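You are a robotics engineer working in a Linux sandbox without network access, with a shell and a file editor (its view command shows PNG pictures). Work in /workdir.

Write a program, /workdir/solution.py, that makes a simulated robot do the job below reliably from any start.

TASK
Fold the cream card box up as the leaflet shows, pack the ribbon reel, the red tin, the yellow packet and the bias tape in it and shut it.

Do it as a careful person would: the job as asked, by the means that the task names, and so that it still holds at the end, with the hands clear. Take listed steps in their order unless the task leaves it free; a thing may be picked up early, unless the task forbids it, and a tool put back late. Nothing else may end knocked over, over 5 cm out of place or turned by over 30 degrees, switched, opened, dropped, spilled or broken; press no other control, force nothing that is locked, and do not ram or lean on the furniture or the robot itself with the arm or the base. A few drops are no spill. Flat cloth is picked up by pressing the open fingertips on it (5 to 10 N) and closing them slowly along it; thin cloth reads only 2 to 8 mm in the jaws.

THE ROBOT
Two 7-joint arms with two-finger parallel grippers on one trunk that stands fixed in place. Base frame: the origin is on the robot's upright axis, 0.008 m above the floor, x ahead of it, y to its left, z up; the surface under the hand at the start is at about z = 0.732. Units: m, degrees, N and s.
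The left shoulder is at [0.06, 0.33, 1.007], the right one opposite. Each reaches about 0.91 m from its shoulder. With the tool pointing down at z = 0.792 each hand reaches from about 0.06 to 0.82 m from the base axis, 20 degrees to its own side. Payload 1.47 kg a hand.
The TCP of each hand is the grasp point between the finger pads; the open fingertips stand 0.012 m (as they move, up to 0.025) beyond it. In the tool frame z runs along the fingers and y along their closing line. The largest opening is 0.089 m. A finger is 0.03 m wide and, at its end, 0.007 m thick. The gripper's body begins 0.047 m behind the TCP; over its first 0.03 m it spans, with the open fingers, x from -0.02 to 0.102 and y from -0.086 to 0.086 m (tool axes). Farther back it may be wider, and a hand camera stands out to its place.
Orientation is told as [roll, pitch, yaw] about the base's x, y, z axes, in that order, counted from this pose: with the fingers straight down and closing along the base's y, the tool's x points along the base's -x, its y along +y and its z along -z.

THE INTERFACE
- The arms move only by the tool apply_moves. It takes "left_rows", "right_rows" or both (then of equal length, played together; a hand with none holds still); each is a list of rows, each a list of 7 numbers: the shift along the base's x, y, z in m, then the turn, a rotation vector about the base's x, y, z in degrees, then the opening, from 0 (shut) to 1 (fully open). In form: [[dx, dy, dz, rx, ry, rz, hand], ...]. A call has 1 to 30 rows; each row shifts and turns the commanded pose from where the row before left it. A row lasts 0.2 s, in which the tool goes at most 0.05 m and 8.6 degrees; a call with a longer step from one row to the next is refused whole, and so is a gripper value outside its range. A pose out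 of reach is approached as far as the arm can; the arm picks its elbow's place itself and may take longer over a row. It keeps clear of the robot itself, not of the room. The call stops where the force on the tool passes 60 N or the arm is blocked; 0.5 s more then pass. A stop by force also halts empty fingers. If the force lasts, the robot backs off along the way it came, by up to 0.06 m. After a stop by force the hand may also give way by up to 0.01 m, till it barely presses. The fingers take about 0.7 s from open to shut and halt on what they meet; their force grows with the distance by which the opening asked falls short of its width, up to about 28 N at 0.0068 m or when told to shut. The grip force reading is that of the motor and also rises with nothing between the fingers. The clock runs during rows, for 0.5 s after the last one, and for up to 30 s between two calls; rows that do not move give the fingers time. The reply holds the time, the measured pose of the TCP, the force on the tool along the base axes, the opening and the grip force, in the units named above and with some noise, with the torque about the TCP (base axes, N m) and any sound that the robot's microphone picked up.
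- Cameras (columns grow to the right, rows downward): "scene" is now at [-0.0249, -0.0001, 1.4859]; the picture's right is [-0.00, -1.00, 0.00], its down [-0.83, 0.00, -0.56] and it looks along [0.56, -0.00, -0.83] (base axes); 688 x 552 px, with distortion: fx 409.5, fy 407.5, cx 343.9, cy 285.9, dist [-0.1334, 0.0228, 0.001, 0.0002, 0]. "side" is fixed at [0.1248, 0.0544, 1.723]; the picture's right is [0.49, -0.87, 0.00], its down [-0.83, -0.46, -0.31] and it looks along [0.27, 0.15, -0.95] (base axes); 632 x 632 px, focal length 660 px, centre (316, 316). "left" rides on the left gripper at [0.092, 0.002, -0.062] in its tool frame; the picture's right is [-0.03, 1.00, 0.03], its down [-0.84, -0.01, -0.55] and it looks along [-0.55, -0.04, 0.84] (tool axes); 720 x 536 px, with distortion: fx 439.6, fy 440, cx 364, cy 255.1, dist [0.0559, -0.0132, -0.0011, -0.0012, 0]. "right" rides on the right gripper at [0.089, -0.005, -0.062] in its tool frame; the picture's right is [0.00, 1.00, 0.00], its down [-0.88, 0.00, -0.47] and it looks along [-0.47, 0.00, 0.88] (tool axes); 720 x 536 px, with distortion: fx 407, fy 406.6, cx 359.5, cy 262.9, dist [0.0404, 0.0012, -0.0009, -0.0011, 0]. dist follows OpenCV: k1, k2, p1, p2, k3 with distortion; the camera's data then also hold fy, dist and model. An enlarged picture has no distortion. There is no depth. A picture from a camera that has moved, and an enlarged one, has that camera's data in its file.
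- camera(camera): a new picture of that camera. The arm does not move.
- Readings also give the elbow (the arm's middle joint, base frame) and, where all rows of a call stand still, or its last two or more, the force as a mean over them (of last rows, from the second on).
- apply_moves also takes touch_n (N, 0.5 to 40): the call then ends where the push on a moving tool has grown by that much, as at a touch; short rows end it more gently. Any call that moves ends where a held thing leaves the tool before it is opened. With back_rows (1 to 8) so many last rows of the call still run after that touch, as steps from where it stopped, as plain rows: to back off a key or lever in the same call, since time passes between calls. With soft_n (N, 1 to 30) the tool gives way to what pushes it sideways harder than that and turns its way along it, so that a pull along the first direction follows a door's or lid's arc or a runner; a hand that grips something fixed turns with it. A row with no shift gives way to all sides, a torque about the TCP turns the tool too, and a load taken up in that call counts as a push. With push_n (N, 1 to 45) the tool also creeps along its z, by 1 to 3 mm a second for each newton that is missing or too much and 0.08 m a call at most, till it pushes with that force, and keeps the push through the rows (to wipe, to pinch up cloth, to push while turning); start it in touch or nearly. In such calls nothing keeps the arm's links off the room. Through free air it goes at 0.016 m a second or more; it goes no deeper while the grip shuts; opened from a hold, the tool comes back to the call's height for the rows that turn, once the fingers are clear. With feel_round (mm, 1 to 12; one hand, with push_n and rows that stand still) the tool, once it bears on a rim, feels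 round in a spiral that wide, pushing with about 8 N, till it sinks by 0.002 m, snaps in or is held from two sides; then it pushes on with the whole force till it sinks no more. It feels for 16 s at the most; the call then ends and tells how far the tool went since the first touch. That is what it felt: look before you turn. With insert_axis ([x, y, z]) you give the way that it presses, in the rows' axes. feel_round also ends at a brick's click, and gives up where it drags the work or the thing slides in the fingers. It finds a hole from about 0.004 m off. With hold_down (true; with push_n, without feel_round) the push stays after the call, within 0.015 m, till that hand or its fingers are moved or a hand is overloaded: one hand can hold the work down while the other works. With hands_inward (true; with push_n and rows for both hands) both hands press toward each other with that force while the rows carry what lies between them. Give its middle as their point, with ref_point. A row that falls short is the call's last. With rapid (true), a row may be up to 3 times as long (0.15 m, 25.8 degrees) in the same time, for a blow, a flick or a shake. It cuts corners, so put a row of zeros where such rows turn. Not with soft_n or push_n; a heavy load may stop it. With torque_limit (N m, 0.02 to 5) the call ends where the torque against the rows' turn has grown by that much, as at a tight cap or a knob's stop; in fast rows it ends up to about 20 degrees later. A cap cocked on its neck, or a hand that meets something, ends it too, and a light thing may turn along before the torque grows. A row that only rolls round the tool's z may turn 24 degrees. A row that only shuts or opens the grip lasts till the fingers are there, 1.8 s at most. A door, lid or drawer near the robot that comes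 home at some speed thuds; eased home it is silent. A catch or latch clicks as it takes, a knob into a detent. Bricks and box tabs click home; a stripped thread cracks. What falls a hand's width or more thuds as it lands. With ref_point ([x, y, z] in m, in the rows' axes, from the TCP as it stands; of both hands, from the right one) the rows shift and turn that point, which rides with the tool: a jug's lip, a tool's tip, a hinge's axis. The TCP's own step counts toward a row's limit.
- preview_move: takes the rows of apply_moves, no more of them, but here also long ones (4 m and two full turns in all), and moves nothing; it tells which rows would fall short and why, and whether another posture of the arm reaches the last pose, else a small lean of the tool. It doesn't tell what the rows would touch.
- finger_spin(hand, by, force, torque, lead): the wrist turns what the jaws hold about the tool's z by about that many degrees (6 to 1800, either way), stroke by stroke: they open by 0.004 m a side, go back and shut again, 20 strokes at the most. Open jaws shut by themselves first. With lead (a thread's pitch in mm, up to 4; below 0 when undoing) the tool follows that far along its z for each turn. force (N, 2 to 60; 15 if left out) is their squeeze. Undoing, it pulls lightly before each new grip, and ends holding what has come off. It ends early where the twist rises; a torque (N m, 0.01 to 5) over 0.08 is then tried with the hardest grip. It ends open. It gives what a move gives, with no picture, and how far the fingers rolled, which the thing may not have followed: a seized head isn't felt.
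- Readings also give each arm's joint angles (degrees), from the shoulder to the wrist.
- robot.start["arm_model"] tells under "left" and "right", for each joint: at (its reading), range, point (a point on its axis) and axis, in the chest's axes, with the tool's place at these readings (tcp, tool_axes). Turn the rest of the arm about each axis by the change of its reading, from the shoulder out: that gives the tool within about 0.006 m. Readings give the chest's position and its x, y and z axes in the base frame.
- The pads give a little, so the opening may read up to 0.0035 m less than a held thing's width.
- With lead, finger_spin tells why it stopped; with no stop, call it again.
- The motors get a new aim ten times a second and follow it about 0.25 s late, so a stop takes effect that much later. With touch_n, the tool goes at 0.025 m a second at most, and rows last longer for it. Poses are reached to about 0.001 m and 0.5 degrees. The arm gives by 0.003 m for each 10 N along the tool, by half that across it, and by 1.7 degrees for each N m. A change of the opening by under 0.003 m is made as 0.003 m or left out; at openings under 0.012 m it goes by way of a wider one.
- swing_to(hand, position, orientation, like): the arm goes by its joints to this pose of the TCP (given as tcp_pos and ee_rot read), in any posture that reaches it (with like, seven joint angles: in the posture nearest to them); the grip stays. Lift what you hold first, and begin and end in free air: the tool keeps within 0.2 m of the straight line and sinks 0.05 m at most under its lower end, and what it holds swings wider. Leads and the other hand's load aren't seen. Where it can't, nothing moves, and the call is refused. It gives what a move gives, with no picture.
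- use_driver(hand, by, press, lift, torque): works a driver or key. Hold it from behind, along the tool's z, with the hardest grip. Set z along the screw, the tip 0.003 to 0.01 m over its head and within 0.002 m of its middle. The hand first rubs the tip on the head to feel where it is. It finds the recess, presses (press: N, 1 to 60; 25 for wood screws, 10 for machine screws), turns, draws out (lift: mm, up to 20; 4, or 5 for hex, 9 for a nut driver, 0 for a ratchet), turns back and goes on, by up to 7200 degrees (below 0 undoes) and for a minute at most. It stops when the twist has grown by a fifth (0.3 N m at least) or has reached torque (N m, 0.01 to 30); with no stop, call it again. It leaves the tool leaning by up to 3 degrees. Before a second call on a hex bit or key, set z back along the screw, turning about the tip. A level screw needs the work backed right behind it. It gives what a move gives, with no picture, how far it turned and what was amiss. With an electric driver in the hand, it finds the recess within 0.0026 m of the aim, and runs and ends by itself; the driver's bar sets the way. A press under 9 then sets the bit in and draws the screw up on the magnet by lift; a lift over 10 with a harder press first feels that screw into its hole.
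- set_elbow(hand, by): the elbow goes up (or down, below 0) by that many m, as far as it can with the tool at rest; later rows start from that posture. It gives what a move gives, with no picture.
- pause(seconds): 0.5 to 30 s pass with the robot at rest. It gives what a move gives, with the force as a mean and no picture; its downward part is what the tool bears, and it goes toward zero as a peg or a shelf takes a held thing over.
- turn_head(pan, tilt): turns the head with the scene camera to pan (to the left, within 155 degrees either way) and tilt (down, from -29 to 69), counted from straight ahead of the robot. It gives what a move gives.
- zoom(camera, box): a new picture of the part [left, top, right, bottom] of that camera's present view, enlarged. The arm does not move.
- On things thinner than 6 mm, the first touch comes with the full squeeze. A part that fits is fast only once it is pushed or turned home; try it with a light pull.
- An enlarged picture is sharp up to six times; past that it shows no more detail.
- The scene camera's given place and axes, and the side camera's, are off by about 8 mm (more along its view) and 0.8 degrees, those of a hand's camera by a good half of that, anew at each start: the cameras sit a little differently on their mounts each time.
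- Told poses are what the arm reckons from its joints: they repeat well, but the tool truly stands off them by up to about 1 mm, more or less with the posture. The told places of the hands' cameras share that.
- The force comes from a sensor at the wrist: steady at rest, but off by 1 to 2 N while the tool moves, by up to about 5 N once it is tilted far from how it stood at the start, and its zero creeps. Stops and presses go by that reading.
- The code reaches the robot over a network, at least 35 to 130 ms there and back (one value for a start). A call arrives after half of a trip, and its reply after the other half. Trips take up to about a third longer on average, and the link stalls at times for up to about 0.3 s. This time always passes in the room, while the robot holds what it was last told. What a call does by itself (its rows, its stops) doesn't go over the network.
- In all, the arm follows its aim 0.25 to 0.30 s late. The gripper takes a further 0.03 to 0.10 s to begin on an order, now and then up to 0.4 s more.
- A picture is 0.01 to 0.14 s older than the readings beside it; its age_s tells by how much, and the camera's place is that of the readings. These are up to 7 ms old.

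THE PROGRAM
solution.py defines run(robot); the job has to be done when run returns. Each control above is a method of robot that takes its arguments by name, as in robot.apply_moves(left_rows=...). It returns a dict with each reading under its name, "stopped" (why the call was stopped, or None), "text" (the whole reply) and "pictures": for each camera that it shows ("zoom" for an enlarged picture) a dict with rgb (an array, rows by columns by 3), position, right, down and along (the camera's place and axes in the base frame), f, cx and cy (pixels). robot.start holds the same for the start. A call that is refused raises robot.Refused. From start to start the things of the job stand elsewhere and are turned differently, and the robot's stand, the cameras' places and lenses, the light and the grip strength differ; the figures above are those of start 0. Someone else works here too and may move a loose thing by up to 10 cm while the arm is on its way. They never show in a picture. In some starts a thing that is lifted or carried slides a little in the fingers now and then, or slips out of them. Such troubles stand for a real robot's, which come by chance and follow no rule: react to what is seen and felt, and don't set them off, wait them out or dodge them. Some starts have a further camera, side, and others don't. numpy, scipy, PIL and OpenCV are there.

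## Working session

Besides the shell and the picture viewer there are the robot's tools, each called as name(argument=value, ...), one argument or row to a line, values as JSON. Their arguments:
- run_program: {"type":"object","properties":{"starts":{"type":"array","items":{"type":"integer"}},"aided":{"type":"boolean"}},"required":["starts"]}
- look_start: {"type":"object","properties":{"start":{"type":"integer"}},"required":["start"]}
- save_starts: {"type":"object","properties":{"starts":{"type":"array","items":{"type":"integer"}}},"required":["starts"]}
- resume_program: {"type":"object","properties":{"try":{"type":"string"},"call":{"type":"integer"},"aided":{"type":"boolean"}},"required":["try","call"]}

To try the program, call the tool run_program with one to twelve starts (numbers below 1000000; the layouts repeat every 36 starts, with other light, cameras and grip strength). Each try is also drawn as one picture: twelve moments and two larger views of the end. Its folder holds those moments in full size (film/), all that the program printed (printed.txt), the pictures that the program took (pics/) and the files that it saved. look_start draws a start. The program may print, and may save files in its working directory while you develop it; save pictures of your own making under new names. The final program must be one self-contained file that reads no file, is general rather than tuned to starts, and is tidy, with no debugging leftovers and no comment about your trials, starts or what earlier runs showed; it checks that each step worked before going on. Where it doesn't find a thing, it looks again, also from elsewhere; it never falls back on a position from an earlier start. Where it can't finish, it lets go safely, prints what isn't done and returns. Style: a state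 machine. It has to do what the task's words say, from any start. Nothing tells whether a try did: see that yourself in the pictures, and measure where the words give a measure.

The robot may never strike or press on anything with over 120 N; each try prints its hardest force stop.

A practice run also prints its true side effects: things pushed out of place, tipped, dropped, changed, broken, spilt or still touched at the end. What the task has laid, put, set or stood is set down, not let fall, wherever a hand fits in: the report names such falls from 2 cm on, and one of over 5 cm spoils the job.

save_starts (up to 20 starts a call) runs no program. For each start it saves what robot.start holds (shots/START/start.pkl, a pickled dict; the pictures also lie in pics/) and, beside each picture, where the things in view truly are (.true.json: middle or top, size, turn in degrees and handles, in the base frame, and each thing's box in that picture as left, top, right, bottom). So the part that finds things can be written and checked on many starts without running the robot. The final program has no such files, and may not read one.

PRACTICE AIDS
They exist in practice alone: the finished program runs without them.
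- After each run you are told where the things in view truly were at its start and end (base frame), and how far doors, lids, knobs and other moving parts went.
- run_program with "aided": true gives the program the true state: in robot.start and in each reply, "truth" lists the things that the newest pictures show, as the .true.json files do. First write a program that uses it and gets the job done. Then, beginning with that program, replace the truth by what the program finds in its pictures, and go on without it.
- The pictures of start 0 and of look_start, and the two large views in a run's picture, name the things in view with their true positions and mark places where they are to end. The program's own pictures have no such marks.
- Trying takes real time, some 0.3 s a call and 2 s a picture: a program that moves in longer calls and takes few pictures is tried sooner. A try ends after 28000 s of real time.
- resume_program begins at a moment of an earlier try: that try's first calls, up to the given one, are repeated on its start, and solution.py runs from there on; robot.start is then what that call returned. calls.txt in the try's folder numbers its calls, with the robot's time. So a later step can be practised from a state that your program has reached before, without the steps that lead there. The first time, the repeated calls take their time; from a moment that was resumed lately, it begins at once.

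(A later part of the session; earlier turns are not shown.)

```bash
cd /workdir && cat src/a_model.py && cat src/b_vision.py
```

```text
"""Fold the cream card box, pack the four notions in it and shut it.

Units are mm, degrees and N.  Places on the box are given in its own frame: the
origin lies on the table under the middle of its floor, v points to the lid, u
to the far side wall and w up.  The job itself is the state machine in Job.
"""
from collections import Counter, namedtuple
from enum import Enum, auto

import cv2
import numpy as np
from scipy import ndimage
from scipy.optimize import least_squares
from scipy.spatial.transform import Rotation

LEFT, RIGHT, SCENE = "left", "right", "scene"
HANDS = (LEFT, RIGHT)
UP = np.array([0.0, 0.0, 1.0])


class Setback(Exception):
    """A step did not work and may be tried again."""


class GiveUp(Exception):
    """The job cannot be finished."""


# ---------------------------------------------------------------- geometry

def cos(angle):
    return np.cos(np.radians(angle))


def sin(angle):
    return np.sin(np.radians(angle))


def wrap(angle, period=360):
    return (angle + period / 2) % period - period / 2


def heading(angle):
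    return np.array([cos(angle), sin(angle), 0.0])


def bearing(vector):
    return np.degrees(np.arctan2(vector[..., 1], vector[..., 0]))


def span(vector):
    """Level length of one or many vectors."""
    return np.hypot(vector[..., 0], vector[..., 1])


def turn(axis, angle):
    return Rotation.from_rotvec(np.radians(angle) * np.asarray(axis, float)).as_matrix()


class Frame(namedtuple("Frame", "x y z yaw")):
    """A level frame, told in the robot's base frame."""

    def vector(self, local):
        return np.asarray(local, float) @ turn(UP, self.yaw).T

    def point(self, local):
        return self.vector(local) + self[:3]

    def local(self, point):
        return (np.asarray(point, float) - self[:3]) @ turn(UP, self.yaw)

    def toward(self, other, share):
        return Frame(*(np.array(self) + share * (np.array(other) - self)))


# ---------------------------------------------------------------- the blank

CARD = 3.0
FAR, NEAR = 1, -1
BACK, FRONT = 1, -1

Panel = namedtuple("Panel", "parent hinge outward outline")


def cut_blank():
    """The panels of the flat blank, each hinged to its parent."""
    def across(parent, hinge, *half):
        outline = list(half) + [(-u, v) for u, v in reversed(half)]
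        return Panel(parent, (0, hinge), 90 * np.sign(hinge), outline)

    panels = {
        "floor": across(None, 0, (86.5, -81.5), (86.5, 81.6)),
        "front": across("floor", -81.5, (87.9, -81.5), (87.9, -134.7)),
        "rim": across("front", -134.7, (83.6, -134.7), (83.3, -141.4)),
        "inner": across("rim", -141.4, (83.3, -141.4), (80.8, -192.2), (65, -192.2),
                        (61.5, -195.4), (33.5, -195.4), (30, -192.2)),
        "back": across("floor", 81.6, (86.5, 81.6), (86.5, 134.5)),
        "lid": across("back", 134.5, (82.2, 134.5), (82.2, 287.7)),
        "flap": across("lid", 287.7, (77.4, 287.7), (65.2, 332.7)),
    }
    side = np.array([(86.5, -78.2), (139.7, -78.2), (139.7, 78.2), (86.5, 78.2)])
    ear = np.array([(90.4, 78.2), (137.7, 78.2), (137.7, 118.3), (128.3, 138.1), (90.4, 138.1)])
    wing = np.array([(82.2, 141.4), (91.5, 143.3), (101.5, 150.3), (110, 159.8), (119, 174),
                     (127.2, 190.7), (127.2, 263.2), (82.2, 281.3)])
    for su in (FAR, NEAR):
        panels["side", su] = Panel("floor", (86.5 * su, 0), 90 - 90 * su, side * (su, 1))
        panels["wing", su] = Panel("lid", (82.2 * su, 0), 90 - 90 * su, wing * (su, 1))
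        for sv in (BACK, FRONT):
            panels["ear", su, sv] = Panel(("side", su), (0, 78.2 * sv), 90 * sv, ear * (su, sv))
    return panels


PANELS = cut_blank()


def folded_outline(name, folds):
    """A panel's mid-plane outline in the box frame, given the angles of the creases."""
    points = np.array([(u, v, CARD / 2) for u, v in PANELS[name].outline])
    while name is not None:
        panel = PANELS[name]
        hinge = np.array([*panel.hinge, CARD / 2])
        crease = turn(heading(panel.outward - 90), folds.get(name, 0))
        points = hinge + (points - hinge) @ crease.T
        name = panel.parent
    return points


# ---------------------------------------------------------------- vision

TABLE_Z = 732.0
REEL, TIN, PACKET, TAPE = "ribbon reel", "red tin", "yellow packet", "bias tape"
ROUND = (REEL, TIN)
ITEM_HEIGHT = 18.0
REEL_LABEL = 0.72

Item = namedtuple("Item", "name centre length width yaw")


class Grid:
    """A level raster: rows run along the base's x, columns along its y."""

    def __init__(self, centre, radius, cell):
        self.corner, self.cell = np.asarray(centre[:2], float) - radius, cell
        self.shape = (int(2 * radius / cell) + 1,) * 2
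        self.xy = self.corner + cell * np.moveaxis(np.indices(self.shape), 0, -1)

    def points(self, z):
        return np.dstack([self.xy, np.full(self.shape, z)])

    def fill(self, polygons):
        mask = np.zeros(self.shape, np.uint8)
        for polygon in polygons:
            cells = (polygon[:, :2] - self.corner) / self.cell
            cv2.fillPoly(mask, [np.round(cells[:, ::-1]).astype(np.int32)], 1)
        return mask > 0

    def hull(self, mask):
        return cv2.convexHull(self.xy[mask].astype(np.float32))[:, 0]

    def distance(self, mask):
        """Distance from the marked cells, negative inside them."""
        if not mask.any():
            return np.full(self.shape, 1000.0)
        return self.cell * (ndimage.distance_transform_edt(~mask) - ndimage.distance_transform_edt(mask))

    def read(self, values, points):
        cells = (np.asarray(points)[..., :2] - self.corner) / self.cell
        return ndimage.map_coordinates(values, np.moveaxis(cells, -1, 0), order=1, mode="nearest")


WORKSPACE = Grid((650, 50), 750, 5)


class Camera:
    """What is learnt about one camera: its mounting error and how it renders colours."""

    def __init__(self, slack):
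        self.slack = slack * np.array([8, 8, 8, 0.8, 0.8, 0.8])
        self.mount = np.zeros(6)
        self.white = None
        self.table_blue = None


class View:
    """A picture that can be read at points of the base frame."""

    def __init__(self, camera, picture):
        self.camera, self.picture = camera, picture
        self.rgb = cv2.GaussianBlur(picture["rgb"].astype(np.float32), (0, 0), 0.8) + 10
        self.axes = np.array([picture["right"], picture["down"], picture["along"]], float)
        if camera.white is None:
            self.learn_colours()

    @property
    def eye(self):
        return 1000 * np.asarray(self.picture["position"]) + self.camera.mount[:3] @ self.axes

    def project(self, points):
        picture = self.picture
        rays = (points - self.eye) @ (turn(self.camera.mount[3:], 1) @ self.axes).T
        x, y = np.moveaxis(rays[..., :2] / np.maximum(rays[..., 2:], 1), -1, 0)
        if picture.get("dist") is not None:
            k1, k2, p1, p2, k3 = picture["dist"]
            x, y = np.clip(x, -3, 3), np.clip(y, -3, 3)
            r2 = np.minimum(x * x + y * y, 2)
            k = 1 + k1 * r2 + k2 * r2 ** 2 + k3 * r2 ** 3
            x, y = (x * k + 2 * p1 * x * y + p2 * (r2 + 2 * x * x),
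                    y * k + 2 * p2 * x * y + p1 * (r2 + 2 * y * y))
        return np.stack([picture["f"] * x + picture["cx"],
                         picture.get("fy", picture["f"]) * y + picture["cy"]], -1)

    def colours(self, pixels):
        """Colours at a 2-D array of pixels; almost black outside the picture."""
        return cv2.remap(self.rgb, np.clip(pixels, -9, 9999).astype(np.float32), None,
                         cv2.INTER_LINEAR, borderValue=(1, 1, 1))

    def learn_colours(self):
        """In front of the robot the brightest thing is card, and the bluest the table."""
        rgb = self.colours(self.project(Grid((560, 120), 260, 5).points(TABLE_Z))).reshape(-1, 3)
        rgb = rgb[rgb.max(1) > 50]
        if len(rgb) < 200:
            raise Setback("the table is not in view")
        blue = np.log(rgb[:, 2] / rgb[:, 0])
        white = np.median(rgb[rgb[:, 0] >= np.percentile(rgb[:, 0], 80)], axis=0)
        self.camera.white = white
        self.camera.table_blue = np.percentile(blue, 90) - np.log(white[2] / white[0])

    def tints(self, pixels):
        """Brightness, and red and blue against green, all relative to the card."""
        rgb = self.colours(pixels) / self.camera.white
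        return rgb.mean(-1), np.log(rgb[..., 0] / rgb[..., 1]), np.log(rgb[..., 2] / rgb[..., 1])

    def card_and_table(self, pixels):
        light, red, blue = self.tints(pixels)
        table = (blue - red > 0.45 * self.camera.table_blue) & (light > 0.13)
        return ~table & (light > 0.4) & (blue - red > -0.3) & (abs(red) < 0.2), table

    def item_mask(self, name, pixels):
        light, red, blue = self.tints(pixels)
        return (light > 0.13) & {
            REEL: (red < -0.3) & (blue < 0.02 - 0.1 * red) & (red + blue < -0.4) & (light > 0.3),
            TIN: (red > 0.4) & (blue > -0.3) & (blue < 0.6 * red),
            PACKET: (blue < -0.4) & (red < -0.3 * blue) & (red > -0.15) & (light > 0.25),
            TAPE: (red > 0.08) & (blue > 0.3) & (blue > 1.2 * red),
        }[name]

    def faces(self, box, folds):
        """The panels' outlines in the box frame, each on its face toward the camera."""
        eye, faces = box.local(self.eye), []
        for name in PANELS:
            points = folded_outline(name, folds)
            normal = np.cross(points, np.roll(points, -1, 0)).sum(0)
            normal *= np.sign(normal @ (eye - points[0])) / np.linalg.norm(normal)
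            faces.append(points + normal * CARD / 2)
        return faces

    def silhouette(self, box, folds):
        """Points of the box that lie on its silhouette, and the outward normals in the picture."""
        faces = self.faces(box, folds)
        mask = np.zeros(self.rgb.shape[:2], np.uint8)
        points, ahead = [], []
        for face in faces:
            cv2.fillPoly(mask, [np.round(self.project(box.point(face))).astype(np.int32)], 1)
            for a, b in zip(face, np.roll(face, -1, 0)):
                length = np.linalg.norm(b - a)
                for along in np.arange(4, length - 3, 4):
                    points.append(a + (b - a) * along / length)
                    ahead.append(a + (b - a) * (along + 1) / length)
        mask = cv2.morphologyEx(mask, cv2.MORPH_CLOSE, np.ones((9, 9), np.uint8))
        pixels = self.project(box.point(points))
        normals = (self.project(box.point(ahead)) - pixels) @ [[0, 1], [-1, 0]]
        normals /= np.linalg.norm(normals, axis=1, keepdims=True) + 1e-9
        before, after = (ndimage.map_coordinates(mask, (pixels + k * normals).T[::-1], order=0, cval=9)
                         .astype(int) for k in (-3, 3))
        keep = before + after == 1
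        return np.array(points)[keep], (normals * (before - after)[:, None])[keep]

    def match(self, box, folds, reach):
        """Pair silhouette points with the nearest step from card to table within reach pixels."""
        points, normals = self.silhouette(box, folds)
        if not len(points):
            return Match(self, points, normals, normals, 0.0)
        pixels = self.project(box.point(points))
        steps = np.arange(-reach - 8.0, reach + 9.0)
        lines = pixels[:, None] + steps[:, None] * normals[:, None]
        card, table = self.card_and_table(lines)
        red = self.colours(lines)[..., 0] / self.camera.white[0]
        drop = -np.gradient(red, axis=1)
        edge = ((drop > 0.02) & (drop == ndimage.maximum_filter1d(drop, 9, axis=1))
                & np.roll(card, 3, 1) & np.roll(table, -7, 1) & (abs(steps) <= reach))
        rows = np.flatnonzero(edge.any(1))
        best = np.where(edge, abs(steps), np.inf).argmin(1)[rows]
        a, b, c = (drop[rows, best + k] for k in (-1, 0, 1))
        offset = steps[best] + 0.5 * (a - c) / (a - 2 * b + c - 1e-6)
        found = pixels[rows] + offset[:, None] * normals[rows]
        return Match(self, points[rows], normals[rows], found, len(rows) / len(points))


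class Match(namedtuple("Match", "view points normals found share")):
    def misfit(self, box):
        """Misfit in pixels; high points count less, as the creases' angles are inexact."""
        miss = ((self.view.project(box.point(self.points)) - self.found) * self.normals).sum(1)
        return miss / (1 + self.points[:, 2] / 25)


def search_box(view, guess, folds, yaws):
    """Rough place of the box anywhere in the view, at one of the given yaws."""
    card, table = view.card_and_table(view.project(WORKSPACE.points(guess.z)))
    seen = card.astype(np.float32) - table
    patch = Grid(guess, 380, WORKSPACE.cell)
    eye, results = view.eye, []
    outlines = [folded_outline(name, folds) for name in PANELS]
    for yaw in yaws:
        rays = [guess._replace(yaw=yaw).point(outline) - eye for outline in outlines]
        inside = patch.fill([eye + ray * (guess.z - eye[2]) / ray[:, 2:] for ray in rays]).astype(np.float32)
        template = 3 * inside - 2 * cv2.dilate(inside, np.ones((9, 9), np.uint8))
        _, score, _, (column, row) = cv2.minMaxLoc(cv2.matchTemplate(seen, template, cv2.TM_CCORR))
        results.append((score, Frame(*(WORKSPACE.xy[row, column] + 380), guess.z, yaw)))
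    return max(results)[1]


def fit_box(views, box, folds):
    """Refine the box's place; also give the share of its silhouette found and the doubt in mm."""
    def moved(step):
        return box._replace(x=box.x + step[0], y=box.y + step[1], yaw=box.yaw + step[2] / 2)

    def misfit(step):
        return np.concatenate([match.misfit(moved(step)) for match in matches] + [step / 50])

    for reach in (24, 12, 6, 3):
        matches = [view.match(box, folds, reach) for view in views]
        matches = [match for match in matches if match.share]
        if not matches:
            return box, 0.0, np.inf
        result = least_squares(misfit, np.zeros(3), loss="cauchy", f_scale=reach / 4)
        box = moved(result.x)
    doubt = 3 / (np.linalg.svd(result.jac, compute_uv=False)[-1] + 1e-6)
    return box, max(match.share for match in matches), doubt


def calibrate(matches, box, z_doubt):
    """Solve for the flat blank's place and the cameras' mounting errors together."""
    cameras = list(dict.fromkeys(match.view.camera for match in matches))

    def misfit(values):
        for camera, mount in zip(cameras, values[4:].reshape(-1, 6)):
            camera.mount = mount * camera.slack
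        moved = Frame(*(box + values[:4]))
        return np.concatenate([match.misfit(moved) / 3 for match in matches]
                              + [values[2:3] / z_doubt, values[4:]])

    result = least_squares(misfit, np.zeros(4 + 6 * len(cameras)))
    return Frame(*(box + result.x[:4])), 3 * np.sqrt(np.mean(misfit(result.x) ** 2))


def find_item(view, name, z, grid, allowed=True):
    """The footprint of an item that rests at height z, found by its colour, or None."""
    mask = view.item_mask(name, view.project(grid.points(z + ITEM_HEIGHT))) & allowed
    mask = ndimage.binary_opening(mask, iterations=2)
    bridge = 20 if name == TAPE else 1
    labels, _ = ndimage.label(grid.distance(mask) <= bridge)
    sizes = np.bincount(labels[mask], minlength=1) * grid.cell ** 2
    eye = view.eye
    for label in np.argsort(-sizes)[:4]:
        if sizes[label] < 250:
            break
        shape = grid.hull(mask & (labels == label))
        if name != REEL:
            foot = eye[:2] + (shape - eye[:2]) * (eye[2] - z - 2) / (eye[2] - z - ITEM_HEIGHT)
            area, shape = cv2.intersectConvexConvex(shape, foot.astype(np.float32))
            if area <= 0:
                continue
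        centre, size, yaw = cv2.minAreaRect(shape)
        width, length = np.sort(size) / (REEL_LABEL if name == REEL else 1)
        if name in ROUND and width > 0.75 * length:
            width = length
        if 25 < width < 62 and (55 if name == TAPE else 36) < length < 88:
            return Item(name, np.array([*centre, z]), length, width, yaw + 90 * (size[1] > size[0]))
    return None
```

```bash
cd /workdir && cat dev/lib0.py
```

```text
import numpy as np, cv2, pickle
from scipy.spatial.transform import Rotation as Rot
np.set_printoptions(precision=4,suppress=True,linewidth=200)
R0=np.diag([-1.,1,-1])
def rv(v): return Rot.from_rotvec(np.radians(v)).as_matrix()
def Rz(a): return rv([0,0,a])
def Rx(a): return rv([a,0,0])
def Ry(a): return rv([0,a,0])
def unit(v): v=np.array(v,float); return v/np.linalg.norm(v)
def frame(z,x):
    z=unit(z); x=np.array(x,float); x=unit(x-z*(x@z)); return np.c_[x,np.cross(z,x),z]
class Bot:
    def __init__(s,robot):
        s.r=robot; s.last=robot.start; s.cmd={}; s.T={}
        for h in('left','right'): s.sync(h); 
        s.g={h:min(1,s.last[h+'_width']/0.0889) for h in('left','right')}
        s.note(robot.start)
    def note(s,r):
        s.last={**{k:v for k,v in s.last.items() if 'mean' not in k},**r}
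        for t in r.get('truth',[]) if isinstance(r.get('truth',[]),list) else r['truth']['things']: s.T[t['name'].replace('cream card box','box').replace('box ','')]=t
        return r
    def pose(s,h):
        return np.array(s.last[h+'_tcp_pos'],float),Rot.from_euler('xyz',s.last[h+'_ee_rot'],degrees=True).as_matrix()@R0
    def sync(s,h): s.cmd[h]=s.pose(h)
    def F(s,h): return np.array(s.last.get(h+'_mean force',s.last[h+'_force']))
    def rows(s,h,wps,step=0.04,turn=8):
        p,R=s.cmd[h]; g=s.g[h]; out=[]
        for w in wps:
            p2=p if w[0] is None else np.array(w[0],float); R2=R if len(w)<2 or w[1] is None else w[1]; g2=g if len(w)<3 or w[2] is None else w[2]
            d=p2-p; t=Rot.from_matrix(R2@R.T).as_rotvec(degrees=True)
            n=int(max(1,np.ceil(np.linalg.norm(d)/step-1e-6),np.ceil(np.linalg.norm(t)/turn-1e-6)))
            out+=[[*map(float,d/n),*map(float,t/n),float(g2)]]*n
            p,R,g=p2,R2,g2
        return out,(p,R),g
    def go(s,left=None,right=None,step=0.04,turn=8,**kw):
        P={h:s.rows(h,w,step,turn) for h,w in(('left',left),('right',right)) if w}
        n=max(len(v[0]) for v in P.values())
        for h,v in P.items(): v[0].extend([[0,0,0,0,0,0,v[2]]]*(n-len(v[0])))
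        for i in range(0,n,30):
            r=s.note(s.r.apply_moves(**{h+'_rows':v[0][i:i+30] for h,v in P.items()},**kw))
            if r['stopped']: break
        for h,v in P.items():
            s.cmd[h]=v[1]; s.g[h]=v[2]
            if r['stopped'] or 'out of reach' in r['text'] or 'push_n' in kw or 'soft_n' in kw: s.sync(h)
            elif np.linalg.norm(s.F(h))>5: open('stiff.txt','a').write(repr([h,r[h+'_joint angles'],r[h+'_force'],r[h+'_torque'],(s.pose(h)[0]-v[1][0]).tolist(),Rot.from_matrix(s.pose(h)[1]@v[1][1].T).as_rotvec().tolist()])+'\n')
        for l in r['text'].split('\n'):
            if l.split(':')[0] not in KNOWN and 'as much as was asked' not in l and not l.startswith(('left_','right_','left joints','right joints')): print('  TEXT',l[:150])
        return r
    def show(s,tag,h,*names):
        p,R=s.pose(h)
        print(tag,'t',s.last['time_s'],h,p,'err',(p-s.cmd[h][0])*1000,'F',s.F(h),'w',s.last[h+'_width'],{n:s.T[n].get('now',s.T[n].get('centre')) for n in names if n in s.T})
    def cam(s,c): return s.note(s.r.camera(camera=c))['pictures'][c]
    def zoom(s,c,pic,P,rad):
        x,y=proj(pic,np.array([P]))[0]; h,w=pic['rgb'].shape[:2]
        k=rad*pic['f']/((np.array(P)-pic['position'])@pic['along'])
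        return s.note(s.r.zoom(camera=c,box=[int(max(0,x-k*w/h)),int(max(0,y-k)),int(min(w,x+k*w/h)),int(min(h,y+k))]))['pictures']['zoom']
KNOWN={'stops so far','time_s','chest position','chest axes','head pan, tilt','truth'}
def proj(pic,P):
    Q=(np.asarray(P,float)-pic['position'])@np.array([pic['right'],pic['down'],pic['along']]).T
    x,y=Q[...,0]/Q[...,2],Q[...,1]/Q[...,2]
    if pic.get('dist') is not None:
        k1,k2,p1,p2,k3=pic['dist']; r=x*x+y*y; k=1+k1*r+k2*r*r+k3*r**3
        x,y=x*k+2*p1*x*y+p2*(r+2*x*x),y*k+p1*(r+2*y*y)+2*p2*x*y
    return np.stack([pic['f']*x+pic['cx'],pic.get('fy',pic['f'])*y+pic['cy']],-1)
def axrot(a,t):
    K=np.array([[0,-a[2],a[1]],[a[2],0,-a[0]],[-a[1],a[0],0]]); return np.eye(3)+np.sin(t)*K+(1-np.cos(t))*K@K
class Arm:
    def __init__(s,start,h):
        m=start['arm_model'][h]; C=np.array(start['chest axes']).T; o=np.array(start['chest position'])
        s.at=np.array(m['at']); s.rng=np.array(m['range']); s.pt=np.array(m['point'])@C.T+o
        s.ax=np.array([unit(a) for a in m['axis']])@C.T; s.tcp=C@m['tcp']+o; s.R=C@np.array(m['tool_axes']).T; s.h=h; s.sg=1 if h=='right' else -1
    def fk(s,q):
        R=np.eye(3); t=np.zeros(3); P=[];A=[]
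        for a,p,d in zip(s.ax,s.pt,np.radians(q-s.at)):
            P.append(R@p+t); A.append(R@a); M=axrot(a,d); t=t+R@(p-M@p); R=R@M
        return R@s.tcp+t,R@s.R,np.array(P),np.array(A)
    def ik(s,p,R,q,n=60,pull=0.1):
        q=np.array(q,float)
        for i in range(n):
            x,M,P,A=s.fk(q); e=np.r_[p-x,0.3*Rot.from_matrix(R@M.T).as_rotvec()]
            J=np.vstack([np.cross(A,x-P).T,0.3*A.T]); Ji=J.T@np.linalg.inv(J@J.T+1e-4*np.eye(6))
            z=np.zeros(7); z[2]=-q[2]; 
            d=np.degrees(Ji@e)+(pull*(z-Ji@J@z) if i<n-5 else 0)
            q=np.clip(q+d*min(1,20/max(1e-9,abs(d).max())),s.rng[:,0]+2,s.rng[:,1]-2)
        return q,np.linalg.norm(e)
    def best(s,p,R):
        d=p-0.25*R[:,2]-s.pt[0]; a=s.sg*np.degrees(np.arctan2(d[1],d[0]))
        S=[s.ik(p,R,[a,10,0,100,0,70,j]) for j in(-120,0,120)]
        return min(S,key=lambda v:v[1]*1e4+abs(v[0][2])+abs(v[0][4])+0.2*abs(v[0][6]))
def swing(b,h,p,R):
    q,e=Arm(b.r.start if 'arm_model' in b.r.start else START,h).best(p,R)
    r=b.note(b.r.swing_to(hand=h,position=list(map(float,p)),orientation=list(map(float,Rot.from_matrix(R@R0).as_euler('xyz',degrees=True))),like=list(map(float,q))))
    (e>1e-3 or r['stopped']) and print('swing',h,q.round(),round(e,4),r[h+'_joint angles'],r['stopped']); b.cmd[h]=(np.array(p),R)
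import sys
NAMES=['right side','left side','right front ear','left front ear','right back ear','left back ear','front wall','wall top','inner wall','back wall','lid','right lid wing','left lid wing','lid flap']
SHORT='Sr Sl EFr EFl EBr EBl F T I B L Wr Wl Fl'.split()
c,n=lambda a:np.cos(np.radians(a)),lambda a:np.sin(np.radians(a))
def tipz(g): return (np.sqrt(55**2-(35.465-44.45*(1-g))**2)-30.04)/1000
class X:
    """experiment helper in the box frame (mm)"""
    def __init__(s,robot,z0):
        sys.stdout=open('log.txt','w',buffering=1)
        s.b=Bot(robot); s.z0=z0; s.prev={}
        if 'box' not in s.b.T: s.b.cam('side')
        s.loc()
    def loc(s):
        T={t['name']:t for t in s.b.last['truth']}; t=s.b.T['box']; s.c=np.array(t['centre']); s.c[2]=s.z0; s.B=Rz(t['yaw'])
    def W(s,u,v,w): return s.c+s.B@np.array([u,v,w])/1000
    def inv(s,p): return s.B.T@(p-s.c)*1000
    def ori(s,cam,lean=0,to=0):
        "camera heading, top leaning by lean toward heading to (box frame)"
        return s.B@rv(lean*np.array([-np.sin(np.radians(to)),np.cos(np.radians(to)),0]))@Rz(cam+180)@R0
    def at(s,P,R,g,off=None):
        off=np.array([0,0,tipz(g)]) if off is None else off
        return (s.W(*P)-R@off,R,g)
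    def go(s,h,wps,**k): return s.b.go(**{h:wps},**k)
    def sh(s,tag,h=None,off=None):
        b=s.b; T={t['name'][15:]:t for t in b.last['truth']}; o=tag+' '
        if h:
            p,R=b.pose(h); off=np.array([0,0,tipz(b.g[h])]) if off is None else off
            o+='%s F%s '%(s.inv(p+R@off).round(1),(s.B.T@b.F(h)).round(2))
        for n,k in zip(NAMES,SHORT):
            if n in T and abs(T[n]['now']-s.prev.get(k,0))>0.6: o+='%s=%.0f '%(k,T[n]['now']); s.prev[k]=T[n]['now']
        t=b.T['box']; st='box %s %g %g'%(s.inv(np.array(t['centre'])).round(),t['yaw'],t['tilt'])
        if st!=s.prev.get('box'): o+=st; s.prev['box']=st
        print(' '.join(o.split()))
    def up(s,h,w=130):
        p,R=s.b.cmd[h]; s.go(h,[([p[0],p[1],max(p[2],s.z0+w/1000)],R)]); e=(s.b.pose(h)[0]-s.b.cmd[h][0])*1000
        if np.linalg.norm(e)>2: print('resync',h,e.round(1)); s.b.sync(h)
    def travel(s,h,wp,w=130):
        s.up(h,w); p=np.array(wp[0]); p[2]=max(p[2],s.z0+w/1000)
        if Rot.from_matrix(wp[1]@s.b.cmd[h][1].T).magnitude()>0.9: swing(s.b,h,p,wp[1])
        s.go(h,[(p,wp[1],wp[2])]); s.go(h,[wp],step=0.02)
    def hold(s,h,u,v,R,N=35,w=3):
        low=13*abs(R[2,0])+6.5*abs(R[2,1])
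        s.travel(h,s.at((u,v,w+low+5),R,0)); s.seat=s.at((u,v,w+low),R,0); s.go(h,[s.seat]); s.press(h,[0,0,N])
    def press(s,h,F):
        s.go(h,[s.load(h,s.seat,F),(None,),(None,)],step=0.005); s.sh('hold',h)
    def load(s,h,wp,F):
        A=Arm(START,h); x,M,P,Ax=A.fk(np.array(s.b.last[h+'_joint angles'])); J=np.cross(Ax,x-P).T; z=wp[1][:,2]; F=s.B@F
        return (wp[0]-(J@(np.array([1.3,.85,.7,1.15,2.5,2.15,2])*(J.T@F))+.14*F+.13*z*(z@F))/1000,wp[1],wp[2])
    def pry(s,h,hinge,out,L,cam,a1,Fr=15,pitch=15):
        d=np.array([c(out),n(out),0]); H=np.array([*hinge,0.]); Z=np.array([0,0,1.])
        R=s.ori(cam,3,out); off=np.array([0,0.0445*np.sign(R[:,1]@s.B@d),0.012]); b=s.b
        tip=lambda r,w,k=0: s.at(H+r*d+w*Z,R@Ry(-k*pitch),1,off)
        s.travel(h,tip(L+6,5))
        s.go(h,[s.load(h,tip(L+6,0),4*Z),s.load(h,tip(L+2,0),4*Z+d),s.load(h,tip(L-1,0),Fr*d+3*Z)]+[(None,)]*2,step=0.003); s.sh('in',h,off)
        p,M=b.pose(h); q=s.inv(p+M@off)-H; r=q@d
        for seg in np.array_split(np.arange(4,a1+1,4),1):
            s.go(h,[s.load(h,tip(r*c(a),q[2]+r*n(a)),Fr*(c(a)*d+n(a)*Z)+min(a/15,1)*210/L*(n(a)*d-c(a)*Z)) for a in seg]); s.sh('lifted',h,off)
        s.go(h,[tip((L+3)*c(a1*.8),(L+3)*n(a1*.8)),tip(L+6,L*n(a1*.4))]); s.sh('off',h,off)
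        return tip,off
    def lift(s,h,hinge,out,L,cam,top,Fo=6,drop=12,a1=48,**k):
        d=np.array([c(out),n(out),0]); Z=np.array([0,0,1.])
        tip,off=s.pry(h,hinge,out,L,cam,a1,**k)
        s.go(h,[tip(L+5,L*n(18)-drop)])
        s.go(h,[tip((L-6)*c(a),(L-6)*n(a)-drop+2) for a in (20,30,40)]); s.sh('40',h,off)
        s.go(h,[tip(L*c(a)-3,1.5+L*n(a)-drop,(a-40)/50) for a in range(50,91,10)]); s.sh('90',h,off)
        if Fo is None: s.go(h,[s.load(h,tip((L-drop)*c(a)+1.5*n(a),1.5+(L-drop)*n(a)-1.5*c(a),1),5*(n(a)*d-c(a)*Z)) for a in np.linspace(100,top,6)]+[(None,)]*2); s.b.note(s.b.r.pause(seconds=8)); s.sh('over',h,off)
        else: s.go(h,[tip((L-drop)*c(a),1.5+(L-drop)*n(a),1) for a in range(100,131,10)]+[s.load(h,tip((L-drop)*c(a),5+(L-drop)*n(a),1),f*(n(a)*d-c(a)*Z)) for a,f in zip(np.linspace(135,top,4),np.linspace(5,Fo,4))]+[(None,)]*2); s.b.note(s.b.r.pause(seconds=8)); s.sh('over',h,off)
        s.go(h,[tip((L-drop)*c(a),5+(L-drop)*n(a),1) for a in range(top,59,-10)]); s.sh('rest'); s.up(h,90)
    def ear(s,h,su,sv,R,wmin=12):
        def P(m,v,w,z=22): return s.at((su*(86.5-m),sv*(78.2+v),z),R,w/88.9)
        s.travel(h,P(-45,58,0,9),100)
        s.go(h,[P(44*n(a)-14,44*c(a)+16,0,9+8*n(a)) for a in range(0,79,13)],step=0.01); s.sh('ear90',h)
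        s.go(h,[P(20,25,20),P(10,25,40),P(0,25,60),P(0,25,60),P(0,25,60),P(0,-30,60)],step=0.01); s.sh('ear150',h)
        s.go(h,[P(0,-30,w) for w in(45,30,20,wmin,wmin,wmin)]); s.sh('pinch %g %g'%(s.b.last[h+'_width'],s.b.last[h+'_grasp_force']),h)
        s.go(h,[P(0,-30,w) for w in(30,45,60,60)]+[P(0,20,60),P(0,20,60,100)],step=0.02); s.sh('earback',h)
START={'arm_model': {'left': {'at': [73.5, -34.42, -54.3, 125.2, -27.97, 78.13, -149.19], 'range': [[-175.0, 175.0], [-116.0, 118.0], [-175.0, 175.0], [-3.0, 181.0], [-175.0, 175.0], [-95.0, 178.0], [-175.0, 175.0]], 'point': [[0.06, 0.33, 0.0], [0.06, 0.33, 0.0], [0.013, 0.4888, 0.2417], [0.061, 0.4767, 0.259], [0.3796, 0.329, 0.2554], [0.3796, 0.329, 0.2554], [0.4449, 0.2901, 0.1584]], 'axis': [[0.0, 0.0, -1.0], [0.9588, 0.284, 0.0], [0.1605, -0.5419, -0.825], [0.3693, 0.8081, -0.459], [-0.8405, 0.5012, 0.2061], [0.5121, 0.8589, -0.0001], [0.0003, -0.0001, 1.0]], 'slides': [False, False, False, False, False, False, False], 'tcp': [0.4448, 0.2901, 0.0086], 'tool_axes': [[-1.0, -0.0001, 0.0003], [-0.0001, 1.0, 0.0001], [-0.0003, 0.0001, -1.0]]}, 'right': {'at': [27.89, -5.28, 1.69, 115.91, 0.31, 69.46, -150.5], 'range': [[-175.0, 175.0], [-116.0, 118.0], [-175.0, 175.0], [-3.0, 181.0], [-175.0, 175.0], [-95.0, 178.0], [-175.0, 175.0]], 'point': [[0.06, -0.33, 0.0], [0.06, -0.33, 0.0], [0.0361, -0.3426, 0.2918], [0.0816, -0.3168, 0.2966], [0.3842, -0.1453, 0.2485], [0.3842, -0.1453, 0.2485], [0.4501, -0.1078, 0.1513]], 'axis': [[0.0, 0.0, 1.0], [-0.4677, 0.8839, 0.0], [-0.0814, -0.0431, 0.9958], [-0.4935, 0.8697, -0.0027], [0.8145, 0.461, -0.3523], [-0.4918, 0.8707, 0.0024], [-0.0025, 0.0013, -1.0]], 'slides': [False, False, False, False, False, False, False], 'tcp': [0.4498, -0.1076, 0.0015], 'tool_axes': [[-1.0, 0.0007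, 0.0025], [0.0007, 1.0, 0.0013], [-0.0025, 0.0013, -1.0]]}}, 'chest axes': [[1.0, -0.0004, 0.0], [0.0004, 1.0, 0.0], [0.0, 0.0, 1.0]], 'chest position': [-0.0001, 0.0, 1.007]}
```

```bash
cd /workdir && for f in e27 e13 front e17 e18 e22 e28; do echo "#### $f"; cat dev/$f.py; done; cat last.sh lastn.sh mont.py; cat dev/tv.py
```

```text
#### e27
def run(robot):
    z0=[t for t in robot.start['truth'] if t['name']=='cream card box'][0]['foot_top_z'][0]
    x=X(robot,z0); b=x.b
    swing(b,'left',x.W(-120,120,200),x.ori(0)); swing(b,'right',x.W(-83,-170,200),x.ori(0)); b.cam('scene'); x.loc()
    G={'left':(-123,138.1,1),'right':(-83,-192.2,-1)}
    off=lambda h:np.array([0,-.0445*G[h][2],.012])
    def T(h,z,o,F=0):
        u,v,s=G[h]; return x.load(h,x.at((u,v+s*o,z),x.ori(0,3,90*s),1,off(h)),np.array([0,s*F,0]))
    b.go(**{h:[T(h,30,4),T(h,15,4),T(h,6,4)] for h in G},step=0.03)
    Z={}
    for h in G:
        x.go(h,[T(h,-2,4)],step=.002,touch_n=2); p,R=b.pose(h); Z[h]=x.inv(p+R@off(h))[2]
    print('su',Z)
    b.go(**{h:[T(h,Z[h]-.4,o,F) for o,F in((2,0),(0,0),(-.5,5),(-.5,5))]+[T(h,Z[h]+2,-.5,5)]*3 for h in G}); [x.sh('moved0',h,off(h)) for h in G]
    for du,dv,da in((-20,-20,-8),(20,20,8),(20,-20,8),(-20,20,-8)):
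        W={h:[] for h in G}
        for i in range(6):
            x.c=x.W(du/6,dv/6,0); x.B=x.B@Rz(da/6)
            for h in G: W[h].append(T(h,Z[h]+2,-.5,5))
        b.go(**{h:W[h]+[(None,)]*2 for h in G}); x.sh('moved','left',off('left'))
    b.go(**{h:[T(h,Z[h]+1,3),T(h,10,4),T(h,100,4)] for h in G}); x.sh('moved end')
#### e13
def run(robot):
    z0=[t for t in robot.start['truth'] if t['name']=='cream card box'][0]['foot_top_z'][0]
    x=X(robot,z0); b=x.b; h='left'
    R=x.ori(-90,25,-90); Z=np.array([0,0,1.])
    swing(b,'left',x.W(0,200,250),x.ori(90)); swing(b,'right',x.W(0,-200,200),R); b.cam('side')
    x.hold('right',0,-30,R,N=42)
    for su in (1,-1):
        x.press('right',[-6*su,0,42]); x.loc(); x.lift('left',(su*86.5,38),90-90*su,53.2,90,148,Fo=19)
    for su in (1,-1):
        x.loc(); x.ear('left',su,1,x.ori(90))
    x.up('right'); x.travel('right',x.at((0,-200,130),x.ori(-90),0))
    x.loc(); x.hold('left',0,45,x.ori(90,20,90),N=40); b.cam('side')
    for su in (1,-1):
        x.loc(); x.ear('right',su,-1,x.ori(-90))
    x.press('left',[0,5,40]); x.loc(); front(x)
#### front
def front(x):
    b=x.b
    h='right'; R=x.ori(0,3,-90); off=np.array([0,.0445,.012]); L=110.7
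    def look():
        pic=b.cam('scene'); b.zoom('scene',pic,x.W(0,-40,30),0.12)
    tip=lambda r,w: x.at((0,-81.5-r,w),R,1,off)
    b.cam('scene'); x.pry(h,(0,-138),-90,54.2,0,56,Fr=14)
    x.go(h,[tip(L+5,2)]); x.go(h,[tip((L-8)*c(a),(L-8)*n(a)-12) for a in range(10,31,5)]); x.sh('lift',h,off)
    x.go(h,[tip((L-8)*c(a),(L-8)*n(a)-12) for a in range(35,81,5)]); x.sh('lift',h,off)
    x.go(h,[tip((L+5)*c(a),(L+5)*n(a)) for a in (60,45,30)]); x.sh('off',h,off); x.up(h,120)
    R=x.ori(0); off=np.array([0,0,.0113]); C=lambda v,w:x.at((0,v,w),R,0,off)
    wall=lambda a:C(-81.5-97*c(a)-15*n(a),1.5+97*n(a)-15*c(a))
    x.travel(h,C(-210,40)); x.go(h,[wall(a) for a in range(40,91,10)],step=0.01); x.sh('wall',h,off); look()
    def roll(p):
        v,r=(-81.5,44) if p<=90 else (-74.8,37-(p-90)/10)
        return C(v+r*n(p)-15*c(p),54.7+r*c(p)+15*n(p))
    for p in range(30,181,30):
        x.go(h,[roll(q) for q in (p-20,p-10,p)]+[(None,)]); x.sh('roll%d'%p,h,off)
        if p in(90,180): look()
    x.go(h,[C(-63,27),(None,),(None,)]); x.sh('push',h,off)
    x.go(h,[C(-45,27),C(-45,130)],step=0.01); x.sh('away',h,off); look()
#### e17
def roll(x,h='right'):
    b=x.b
    R=x.ori(-90); C=lambda v,w:x.at((0,v,w),R,0)
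    def look():
        pic=b.cam('scene'); b.zoom('scene',pic,x.W(0,-40,30),0.12)
    x.travel(h,C(-205,45)); x.go(h,[C(-98-97*c(a),1.5+97*n(a)) for a in range(40,91,10)],step=0.01); x.sh('wall',h)
    x.go(h,[C(-98+44*n(p),56+44*c(p)) for p in range(15,61,15)],step=0.01); x.sh('60',h)
    x.go(h,[C(-40,70),C(-22,68),(None,)],step=0.006); x.sh('80',h)
    x.go(h,[C(-26.5,67),(None,),(None,)]); x.sh('back',h)
    for p in range(110,171,20):
        x.go(h,[C(-77.5+15+36*n(q),61-(q-90)/20+36*c(q)) for q in (p-20,p-10,p)]+[(None,)]); x.sh('roll%d'%p,h)
    x.go(h,[C(-50,9)],step=0.005); x.sh('low',h)
    for v in (-54,-58,-62,-66,-70,-74):
        r=x.go(h,[C(v,9),(None,),(None,)]); x.sh('push',h)
        if 'click' in r['text']: break
    look()
    x.go(h,[C(-35,15),C(-35,130)],step=0.01); x.sh('away',h); look()
def run(robot):
    x=X(robot,0.7325); b=x.b; b.cam('side'); roll(x)
#### e18
def run(robot):
    x=X(robot,0.7325); b=x.b; b.cam('side'); h='right'; x.loc()
    R=x.ori(-90); C=lambda v,w:x.at((0,v,w),R,0)
    x.travel(h,C(-78,65))
    for f in (3,6,10,15,20,25,30):
        r=x.go(h,[x.load(h,C(-78,57),[0,0,f]),(None,),(None,)]); x.sh('press',h); print([k for k in r if 'sound' in k or 'hear' in k])
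    x.go(h,[C(-78,130)],step=0.01); x.sh('away',h)
    b.note(robot.pause(seconds=10)); b.cam('scene'); x.sh('later')
    x.travel(h,x.at((0,-130,110),x.ori(-90),1)); b.cam('right')
    pic=b.cam('scene'); b.zoom('scene',pic,x.W(0,-40,30),0.12)
    print(r['text'][:1500])
#### e22
def close(x,robot):
    b=x.b
    def look():
        pic=b.cam('scene'); b.zoom('scene',pic,x.W(0,10,60),0.15)
    RR=x.ori(-90,38,-90); x.hold('right',0,-67,RR,N=22,w=57); b.cam('side')
    h='left'; sg=np.sign(x.ori(0)[:,1]@x.B[:,1]); off=np.array([0,-sg*.051,.012]); back=np.array([0,sg*.0445,.012])
    E=lambda v,z,l=20:x.at((0,v,z),x.ori(0,l,90),1,off)
    def flap(B,L,F=52,r=20): return (81.6+52.9*c(B)+153.2*c(B+L)+r*c(B+L+F)+1.5*n(B+L+F),1.5+52.9*n(B)+153.2*n(B+L)+r*n(B+L+F)-1.5*c(B+L+F))
    x.travel(h,E(335,14)); x.go(h,[E(312,14)]+[E(*flap(B,min(B,12))) for B in (2,5,10,15,20,25,30)]); x.sh('30',h,off)
    x.go(h,[E(*flap(B,15,60,18)) for B in range(35,86,5)]+[(None,)]*3); x.sh('85',h,off)
    arc=lambda r,e,l:E(82-r*c(e),54.4+r*n(e),l)
    x.go(h,[arc(164,e,l) for e,l in((70,27),(65,34),(60,41),(56,48),(53,55))]+[(None,)]*2); x.sh('lean',h,off); look()
    x.go(h,[arc(134,52,53)]+[(None,)],step=0.01); x.sh('slid',h,off)
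    lid=lambda s,e,p=82,l=25:E(p-s*c(e)+1.5*n(e),54.3+s*n(e)+1.5*c(e),l)
    x.go(h,[lid(s,e,82,l) for s,e,l in ((128,50,45),(114,49,38),(100,47,31),(84,45,25),(84,42,25),(84,38,25))]+[(None,)]*3); x.sh('38',h,off); look()
    if np.linalg.norm(b.F(h))>8: return
    g='right'; x.press(g,[0,0,0]); x.go(g,[x.at((0,-69,72),RR,0),x.at((0,-150,72),RR,0)]); x.sh('alone',h,off)
    K=lambda l:x.at((0,92,44),x.ori(0,l,90),1,back)
    x.go(h,[lid(84,32,85),lid(85,26,88),K(25)]+[(None,)]*3,step=0.005); x.sh('straddle',h,back); look()
    C=lambda v,z:x.at((0,v-15,z),x.ori(-90),0)
    x.go(g,[C(-120,68)]); x.go(g,[C(-98,68),C(-80,58)]+[(None,)]*2,step=0.005); x.sh('tuck',g)
    x.go(g,[C(-64,58)]+[(None,)]*2,step=0.005); x.sh('tuck',g); x.sh('left',h,back); look()
    for l in (21,17,13): x.go(h,[K(l)]+[(None,)]*2,turn=2); x.sh('lower',h,back)
    x.go(g,[C(-150,70)]); x.sh('away',h,back); look()
    x.go(h,[x.at((0,100,60),x.ori(0,16,90),1,back),E(120,150)]); x.sh('free'); x.travel(h,E(200,250,0),250)
    if b.T['lid']['now']<75: return
    x.travel(g,C(-58,110)); x.go(g,[C(-58,66)]+[(None,)]*3,step=0.01); x.sh('down',g)
    x.go(g,[x.load(g,C(-58,56),[0,0,6])]+[(None,)]*3,step=0.005); x.sh('down',g); x.go(g,[C(-58,58),C(-58,100),C(-200,130)])
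    x.sh('free'); look(); b.note(robot.pause(seconds=30)); look(); x.sh('later')
def run(robot):
    x=X(robot,0.7325); b=x.b; b.cam('side'); x.loc()
    if PRE: pre(x,robot)
    x.loc(); close(x,robot)
def pre(x,robot):
    b=x.b
    p,R=b.pose('left'); b.cmd['left']=(p+np.array([-11.1,5,-17.6])/1000,R)
    x.go('left',[(p+[0,0,.002],R)],step=0.005); x.up('left')
    x.travel('left',x.at((0,200,130),x.ori(90),1)); x.loc()
    h='right'; R=x.ori(0); P=lambda v,z,w:x.at((0,v,z),R,w/88.9)
    x.travel(h,P(-78,35,40)); x.go(h,[P(-78,35,8)]*4)
    x.go(h,[P(-178,35,8)],step=0.015); x.go(h,[P(-178,35,40)]*3+[P(-178,130,40)]); b.cam('side'); x.loc()
    x.hold('right',0,168,x.ori(-90,25,-90),N=38); b.cam('side')
    for su in (1,-1):
        x.press('right',[-6*su,0,38]); x.loc(); x.lift('left',(su*82.2,238),90-90*su,45,90,151,Fo=None)
    x.press('right',[0,0,0]); x.travel('left',x.at((0,300,130),x.ori(90),1)); x.up('right',20); x.loc()
    R=x.ori(-90,25,-90); x.seat=x.at((0,146,8.5),R,0); x.go('right',[x.at((0,146,15),R,0),x.seat]); x.press('right',[0,-6,38]); b.cam('side'); x.loc()
    h='left'; L=45; drop=12
    tip,off=x.pry(h,(0,287.7),90,L,0,48,pitch=0)
    x.go(h,[tip(L+5,L*n(18)-drop)])
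    x.go(h,[tip((L-6)*c(a),(L-6)*n(a)-drop+2) for a in (20,30,40)]); x.sh('40',h,off)
    x.go(h,[tip(L*c(a)-3,1.5+L*n(a)-drop) for a in range(50,91,10)]); x.sh('90',h,off)
    x.go(h,[tip(45,35)]); x.sh('off'); x.up(h,90)
    x.press('right',[0,0,0]); x.up('right'); x.sh('free')
#### e28
def run(robot):
    z0=[t for t in robot.start['truth'] if t['name']=='cream card box'][0]['foot_top_z'][0]
    x=X(robot,z0); b=x.b; D={}
    swing(b,'left',np.array([.28,.47,1.02]),Rz(270)@R0); swing(b,'right',np.array([.28,-.47,1.02]),Rz(90)@R0)
    D['scene']=b.cam('scene'); x.loc(); D['truth']=b.last['truth']
    D['zoom']=b.zoom('scene',D['scene'],x.W(0,0,0),0.33)
    def near(h,p,r=.62):
        s=np.array([.06,.33 if h=='left' else -.33,p[2]]); d=p-s; return s+d*min(1,r/np.linalg.norm(d))
    pl=near('left',x.W(-30,130,230)); pr=near('right',x.W(-30,-130,230))
    x.go('left',[(pl,x.ori(90))]); D['l1']=b.cam('left'); D['l1p']=b.pose('left')
    x.go('left',[(pl,x.ori(10)),(pl,x.ori(-70))]); D['l2']=b.cam('left'); D['l2p']=b.pose('left')
    x.go('left',[(pl,x.ori(10),0),x.at((0,60,60),x.ori(90),0)]); x.go('left',[x.at((0,60,15),x.ori(90),0)],step=.02)
    x.go('left',[x.at((0,60,-5),x.ori(90),0)],step=.003,touch_n=3); D['touch']=b.pose('left')[0][2]-tipz(0)-.003
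    x.up('left',200); x.go('left',[(np.array([.28,.47,1.02]),Rz(270)@R0)])
    x.go('right',[(pr,Rz(110)@R0)]); D['r1']=b.cam('right'); D['r1p']=b.pose('right')
    for n in ('ribbon reel','red tin','yellow packet','bias tape'):
        p=np.array(b.T[n]['centre']); p[2]=z0+.10
        x.go('right',[(near('right',p,.66),Rz(110)@R0)]); D[n]=b.cam('right'); D[n+'p']=b.pose('right'); D[n+'t']=b.T[n]
    pickle.dump(D,open('D.pkl','wb')); print('z0',z0,D['touch'])
#!/bin/bash
# last.sh ncols width npics : show log of the last run and montage its last pictures
cd /workdir; date; D=$(ls -d runs/* | tail -1); echo $D $(wc -l < $D/calls.txt) calls; cat $D/log.txt
[ -n "$1" ] && python3 mont.py m.png $1 $2 $(ls $D/pics/*${4:-zoom}.png | tail -$3)
#!/bin/bash
cd /workdir; date; N=$(ls runs | tail -1 | cut -d_ -f1); for D in runs/${N}_*; do echo == $D $(wc -l < $D/calls.txt) calls; grep -E "${1:-.}" $D/log.txt; done
import sys
from PIL import Image, ImageDraw
def mont(files,out,cols=2,w=None):
    ims=[Image.open(f).convert('RGB') for f in files]
    if w: ims=[i.resize((w,int(i.height*w/i.width)),Image.LANCZOS) for i in ims]
    W=max(i.width for i in ims);H=max(i.height for i in ims)
    M=Image.new('RGB',(W*cols,H*((len(ims)+cols-1)//cols)))
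    for k,i in enumerate(ims):
        ImageDraw.Draw(i).text((3,3),files[k].split('/')[-1],fill=(255,0,0))
        M.paste(i,((k%cols)*W,(k//cols)*H))
    M.save(out)
if __name__=='__main__':
    mont(sys.argv[4:],sys.argv[1],int(sys.argv[2]),int(sys.argv[3]) or None)
import pickle,json,sys,time
exec(open('src/a_model.py').read()+open('src/b_vision.py').read())
np.set_printoptions(precision=1,suppress=True,linewidth=200)
CEN={'':(0,0),' left side':(-113.1,0),' right side':(113.1,0),' front wall':(0,-108.2),' back wall':(0,108.2),' wall top':(0,-138.1),' inner wall':(0,-167.5),' lid':(0,211.2),' lid flap':(0,310.2),
' left back ear':(-113.1,107.7),' right back ear':(113.1,107.7),' left front ear':(-113.1,-107.7),' right front ear':(113.1,-107.7)}
def truebox(T):
    T={t['name']:t for t in T}; A=[];B=[]
    for k,c in CEN.items():
        if 'cream card box'+k in T: A.append(c); B.append(T['cream card box'+k]['centre'][:2])
    A=np.array(A)@[1,1j]; B=1000*np.array(B)@[1,1j]; r=np.vdot(A-A.mean(),B-B.mean()); r/=abs(r); o=B.mean()-r*A.mean()
    return Frame(o.real,o.imag,1000*T['cream card box']['foot_top_z'][0],np.degrees(np.angle(r)))
def ierr(it,t):
    if it is None: return 'NONE'
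    e=it.centre[:2]-1000*np.array(t['centre'][:2])
    return '%.0f/%+.0f%+.0f/%.0f'%(np.hypot(*e),it.length-1000*t['size'][0],it.width-1000*t['size'][1],0 if it.name in ROUND else wrap(it.yaw-t['yaw'],180))
if __name__=='__main__':
  for s in (9,12,17,13,21,27,33,4,10,16):
    D=pickle.load(open(f'runs/054_start{s}/D.pkl','rb')); tb=truebox(D['truth']); t0=time.time()
    S,L,R=Camera(1),Camera(.6),Camera(.6)
    sc=View(S,D['scene']); box=search_box(sc,Frame(500,100,TABLE_Z,0),{},range(-180,180,4)); e0=np.array(box)-tb
    M=[];sh=[]
    for c,k in((S,'zoom'),(L,'l1'),(L,'l2'),(R,'r1')):
        v=View(c,D[k]); b=search_box(v,box,{},box.yaw+np.arange(-4,5,2)); b,share,doubt=fit_box([v],b,{}); M.append(v.match(b,{},8)); sh.append(M[-1].share*10)
    b1,r1=calibrate(M,box,30); b2,r2=calibrate([m.view.match(b1,{},3) for m in M],b1._replace(z=1000*D['touch']),.1)
    print(s,e0,np.array(sh),'z %.1f'%(b1.z-tb.z),(np.array(b2)-tb)*[1,1,1,10],'%.2f %.2f'%(r1,r2),'blue',np.array([c.table_blue*10 for c in(S,L,R)]),'%.1fs'%(time.time()-t0))
    o=[]
    for n in(REEL,TIN,PACKET,TAPE):
        t=D[n+'t']; g=Grid(1000*np.array(t['centre']),110,1)
        o.append(' '.join(ierr(find_item(v,n,b2.z,g),t) for v in(M[0].view,View(R,D[n]))))
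    print('    ',' | '.join(o))
```

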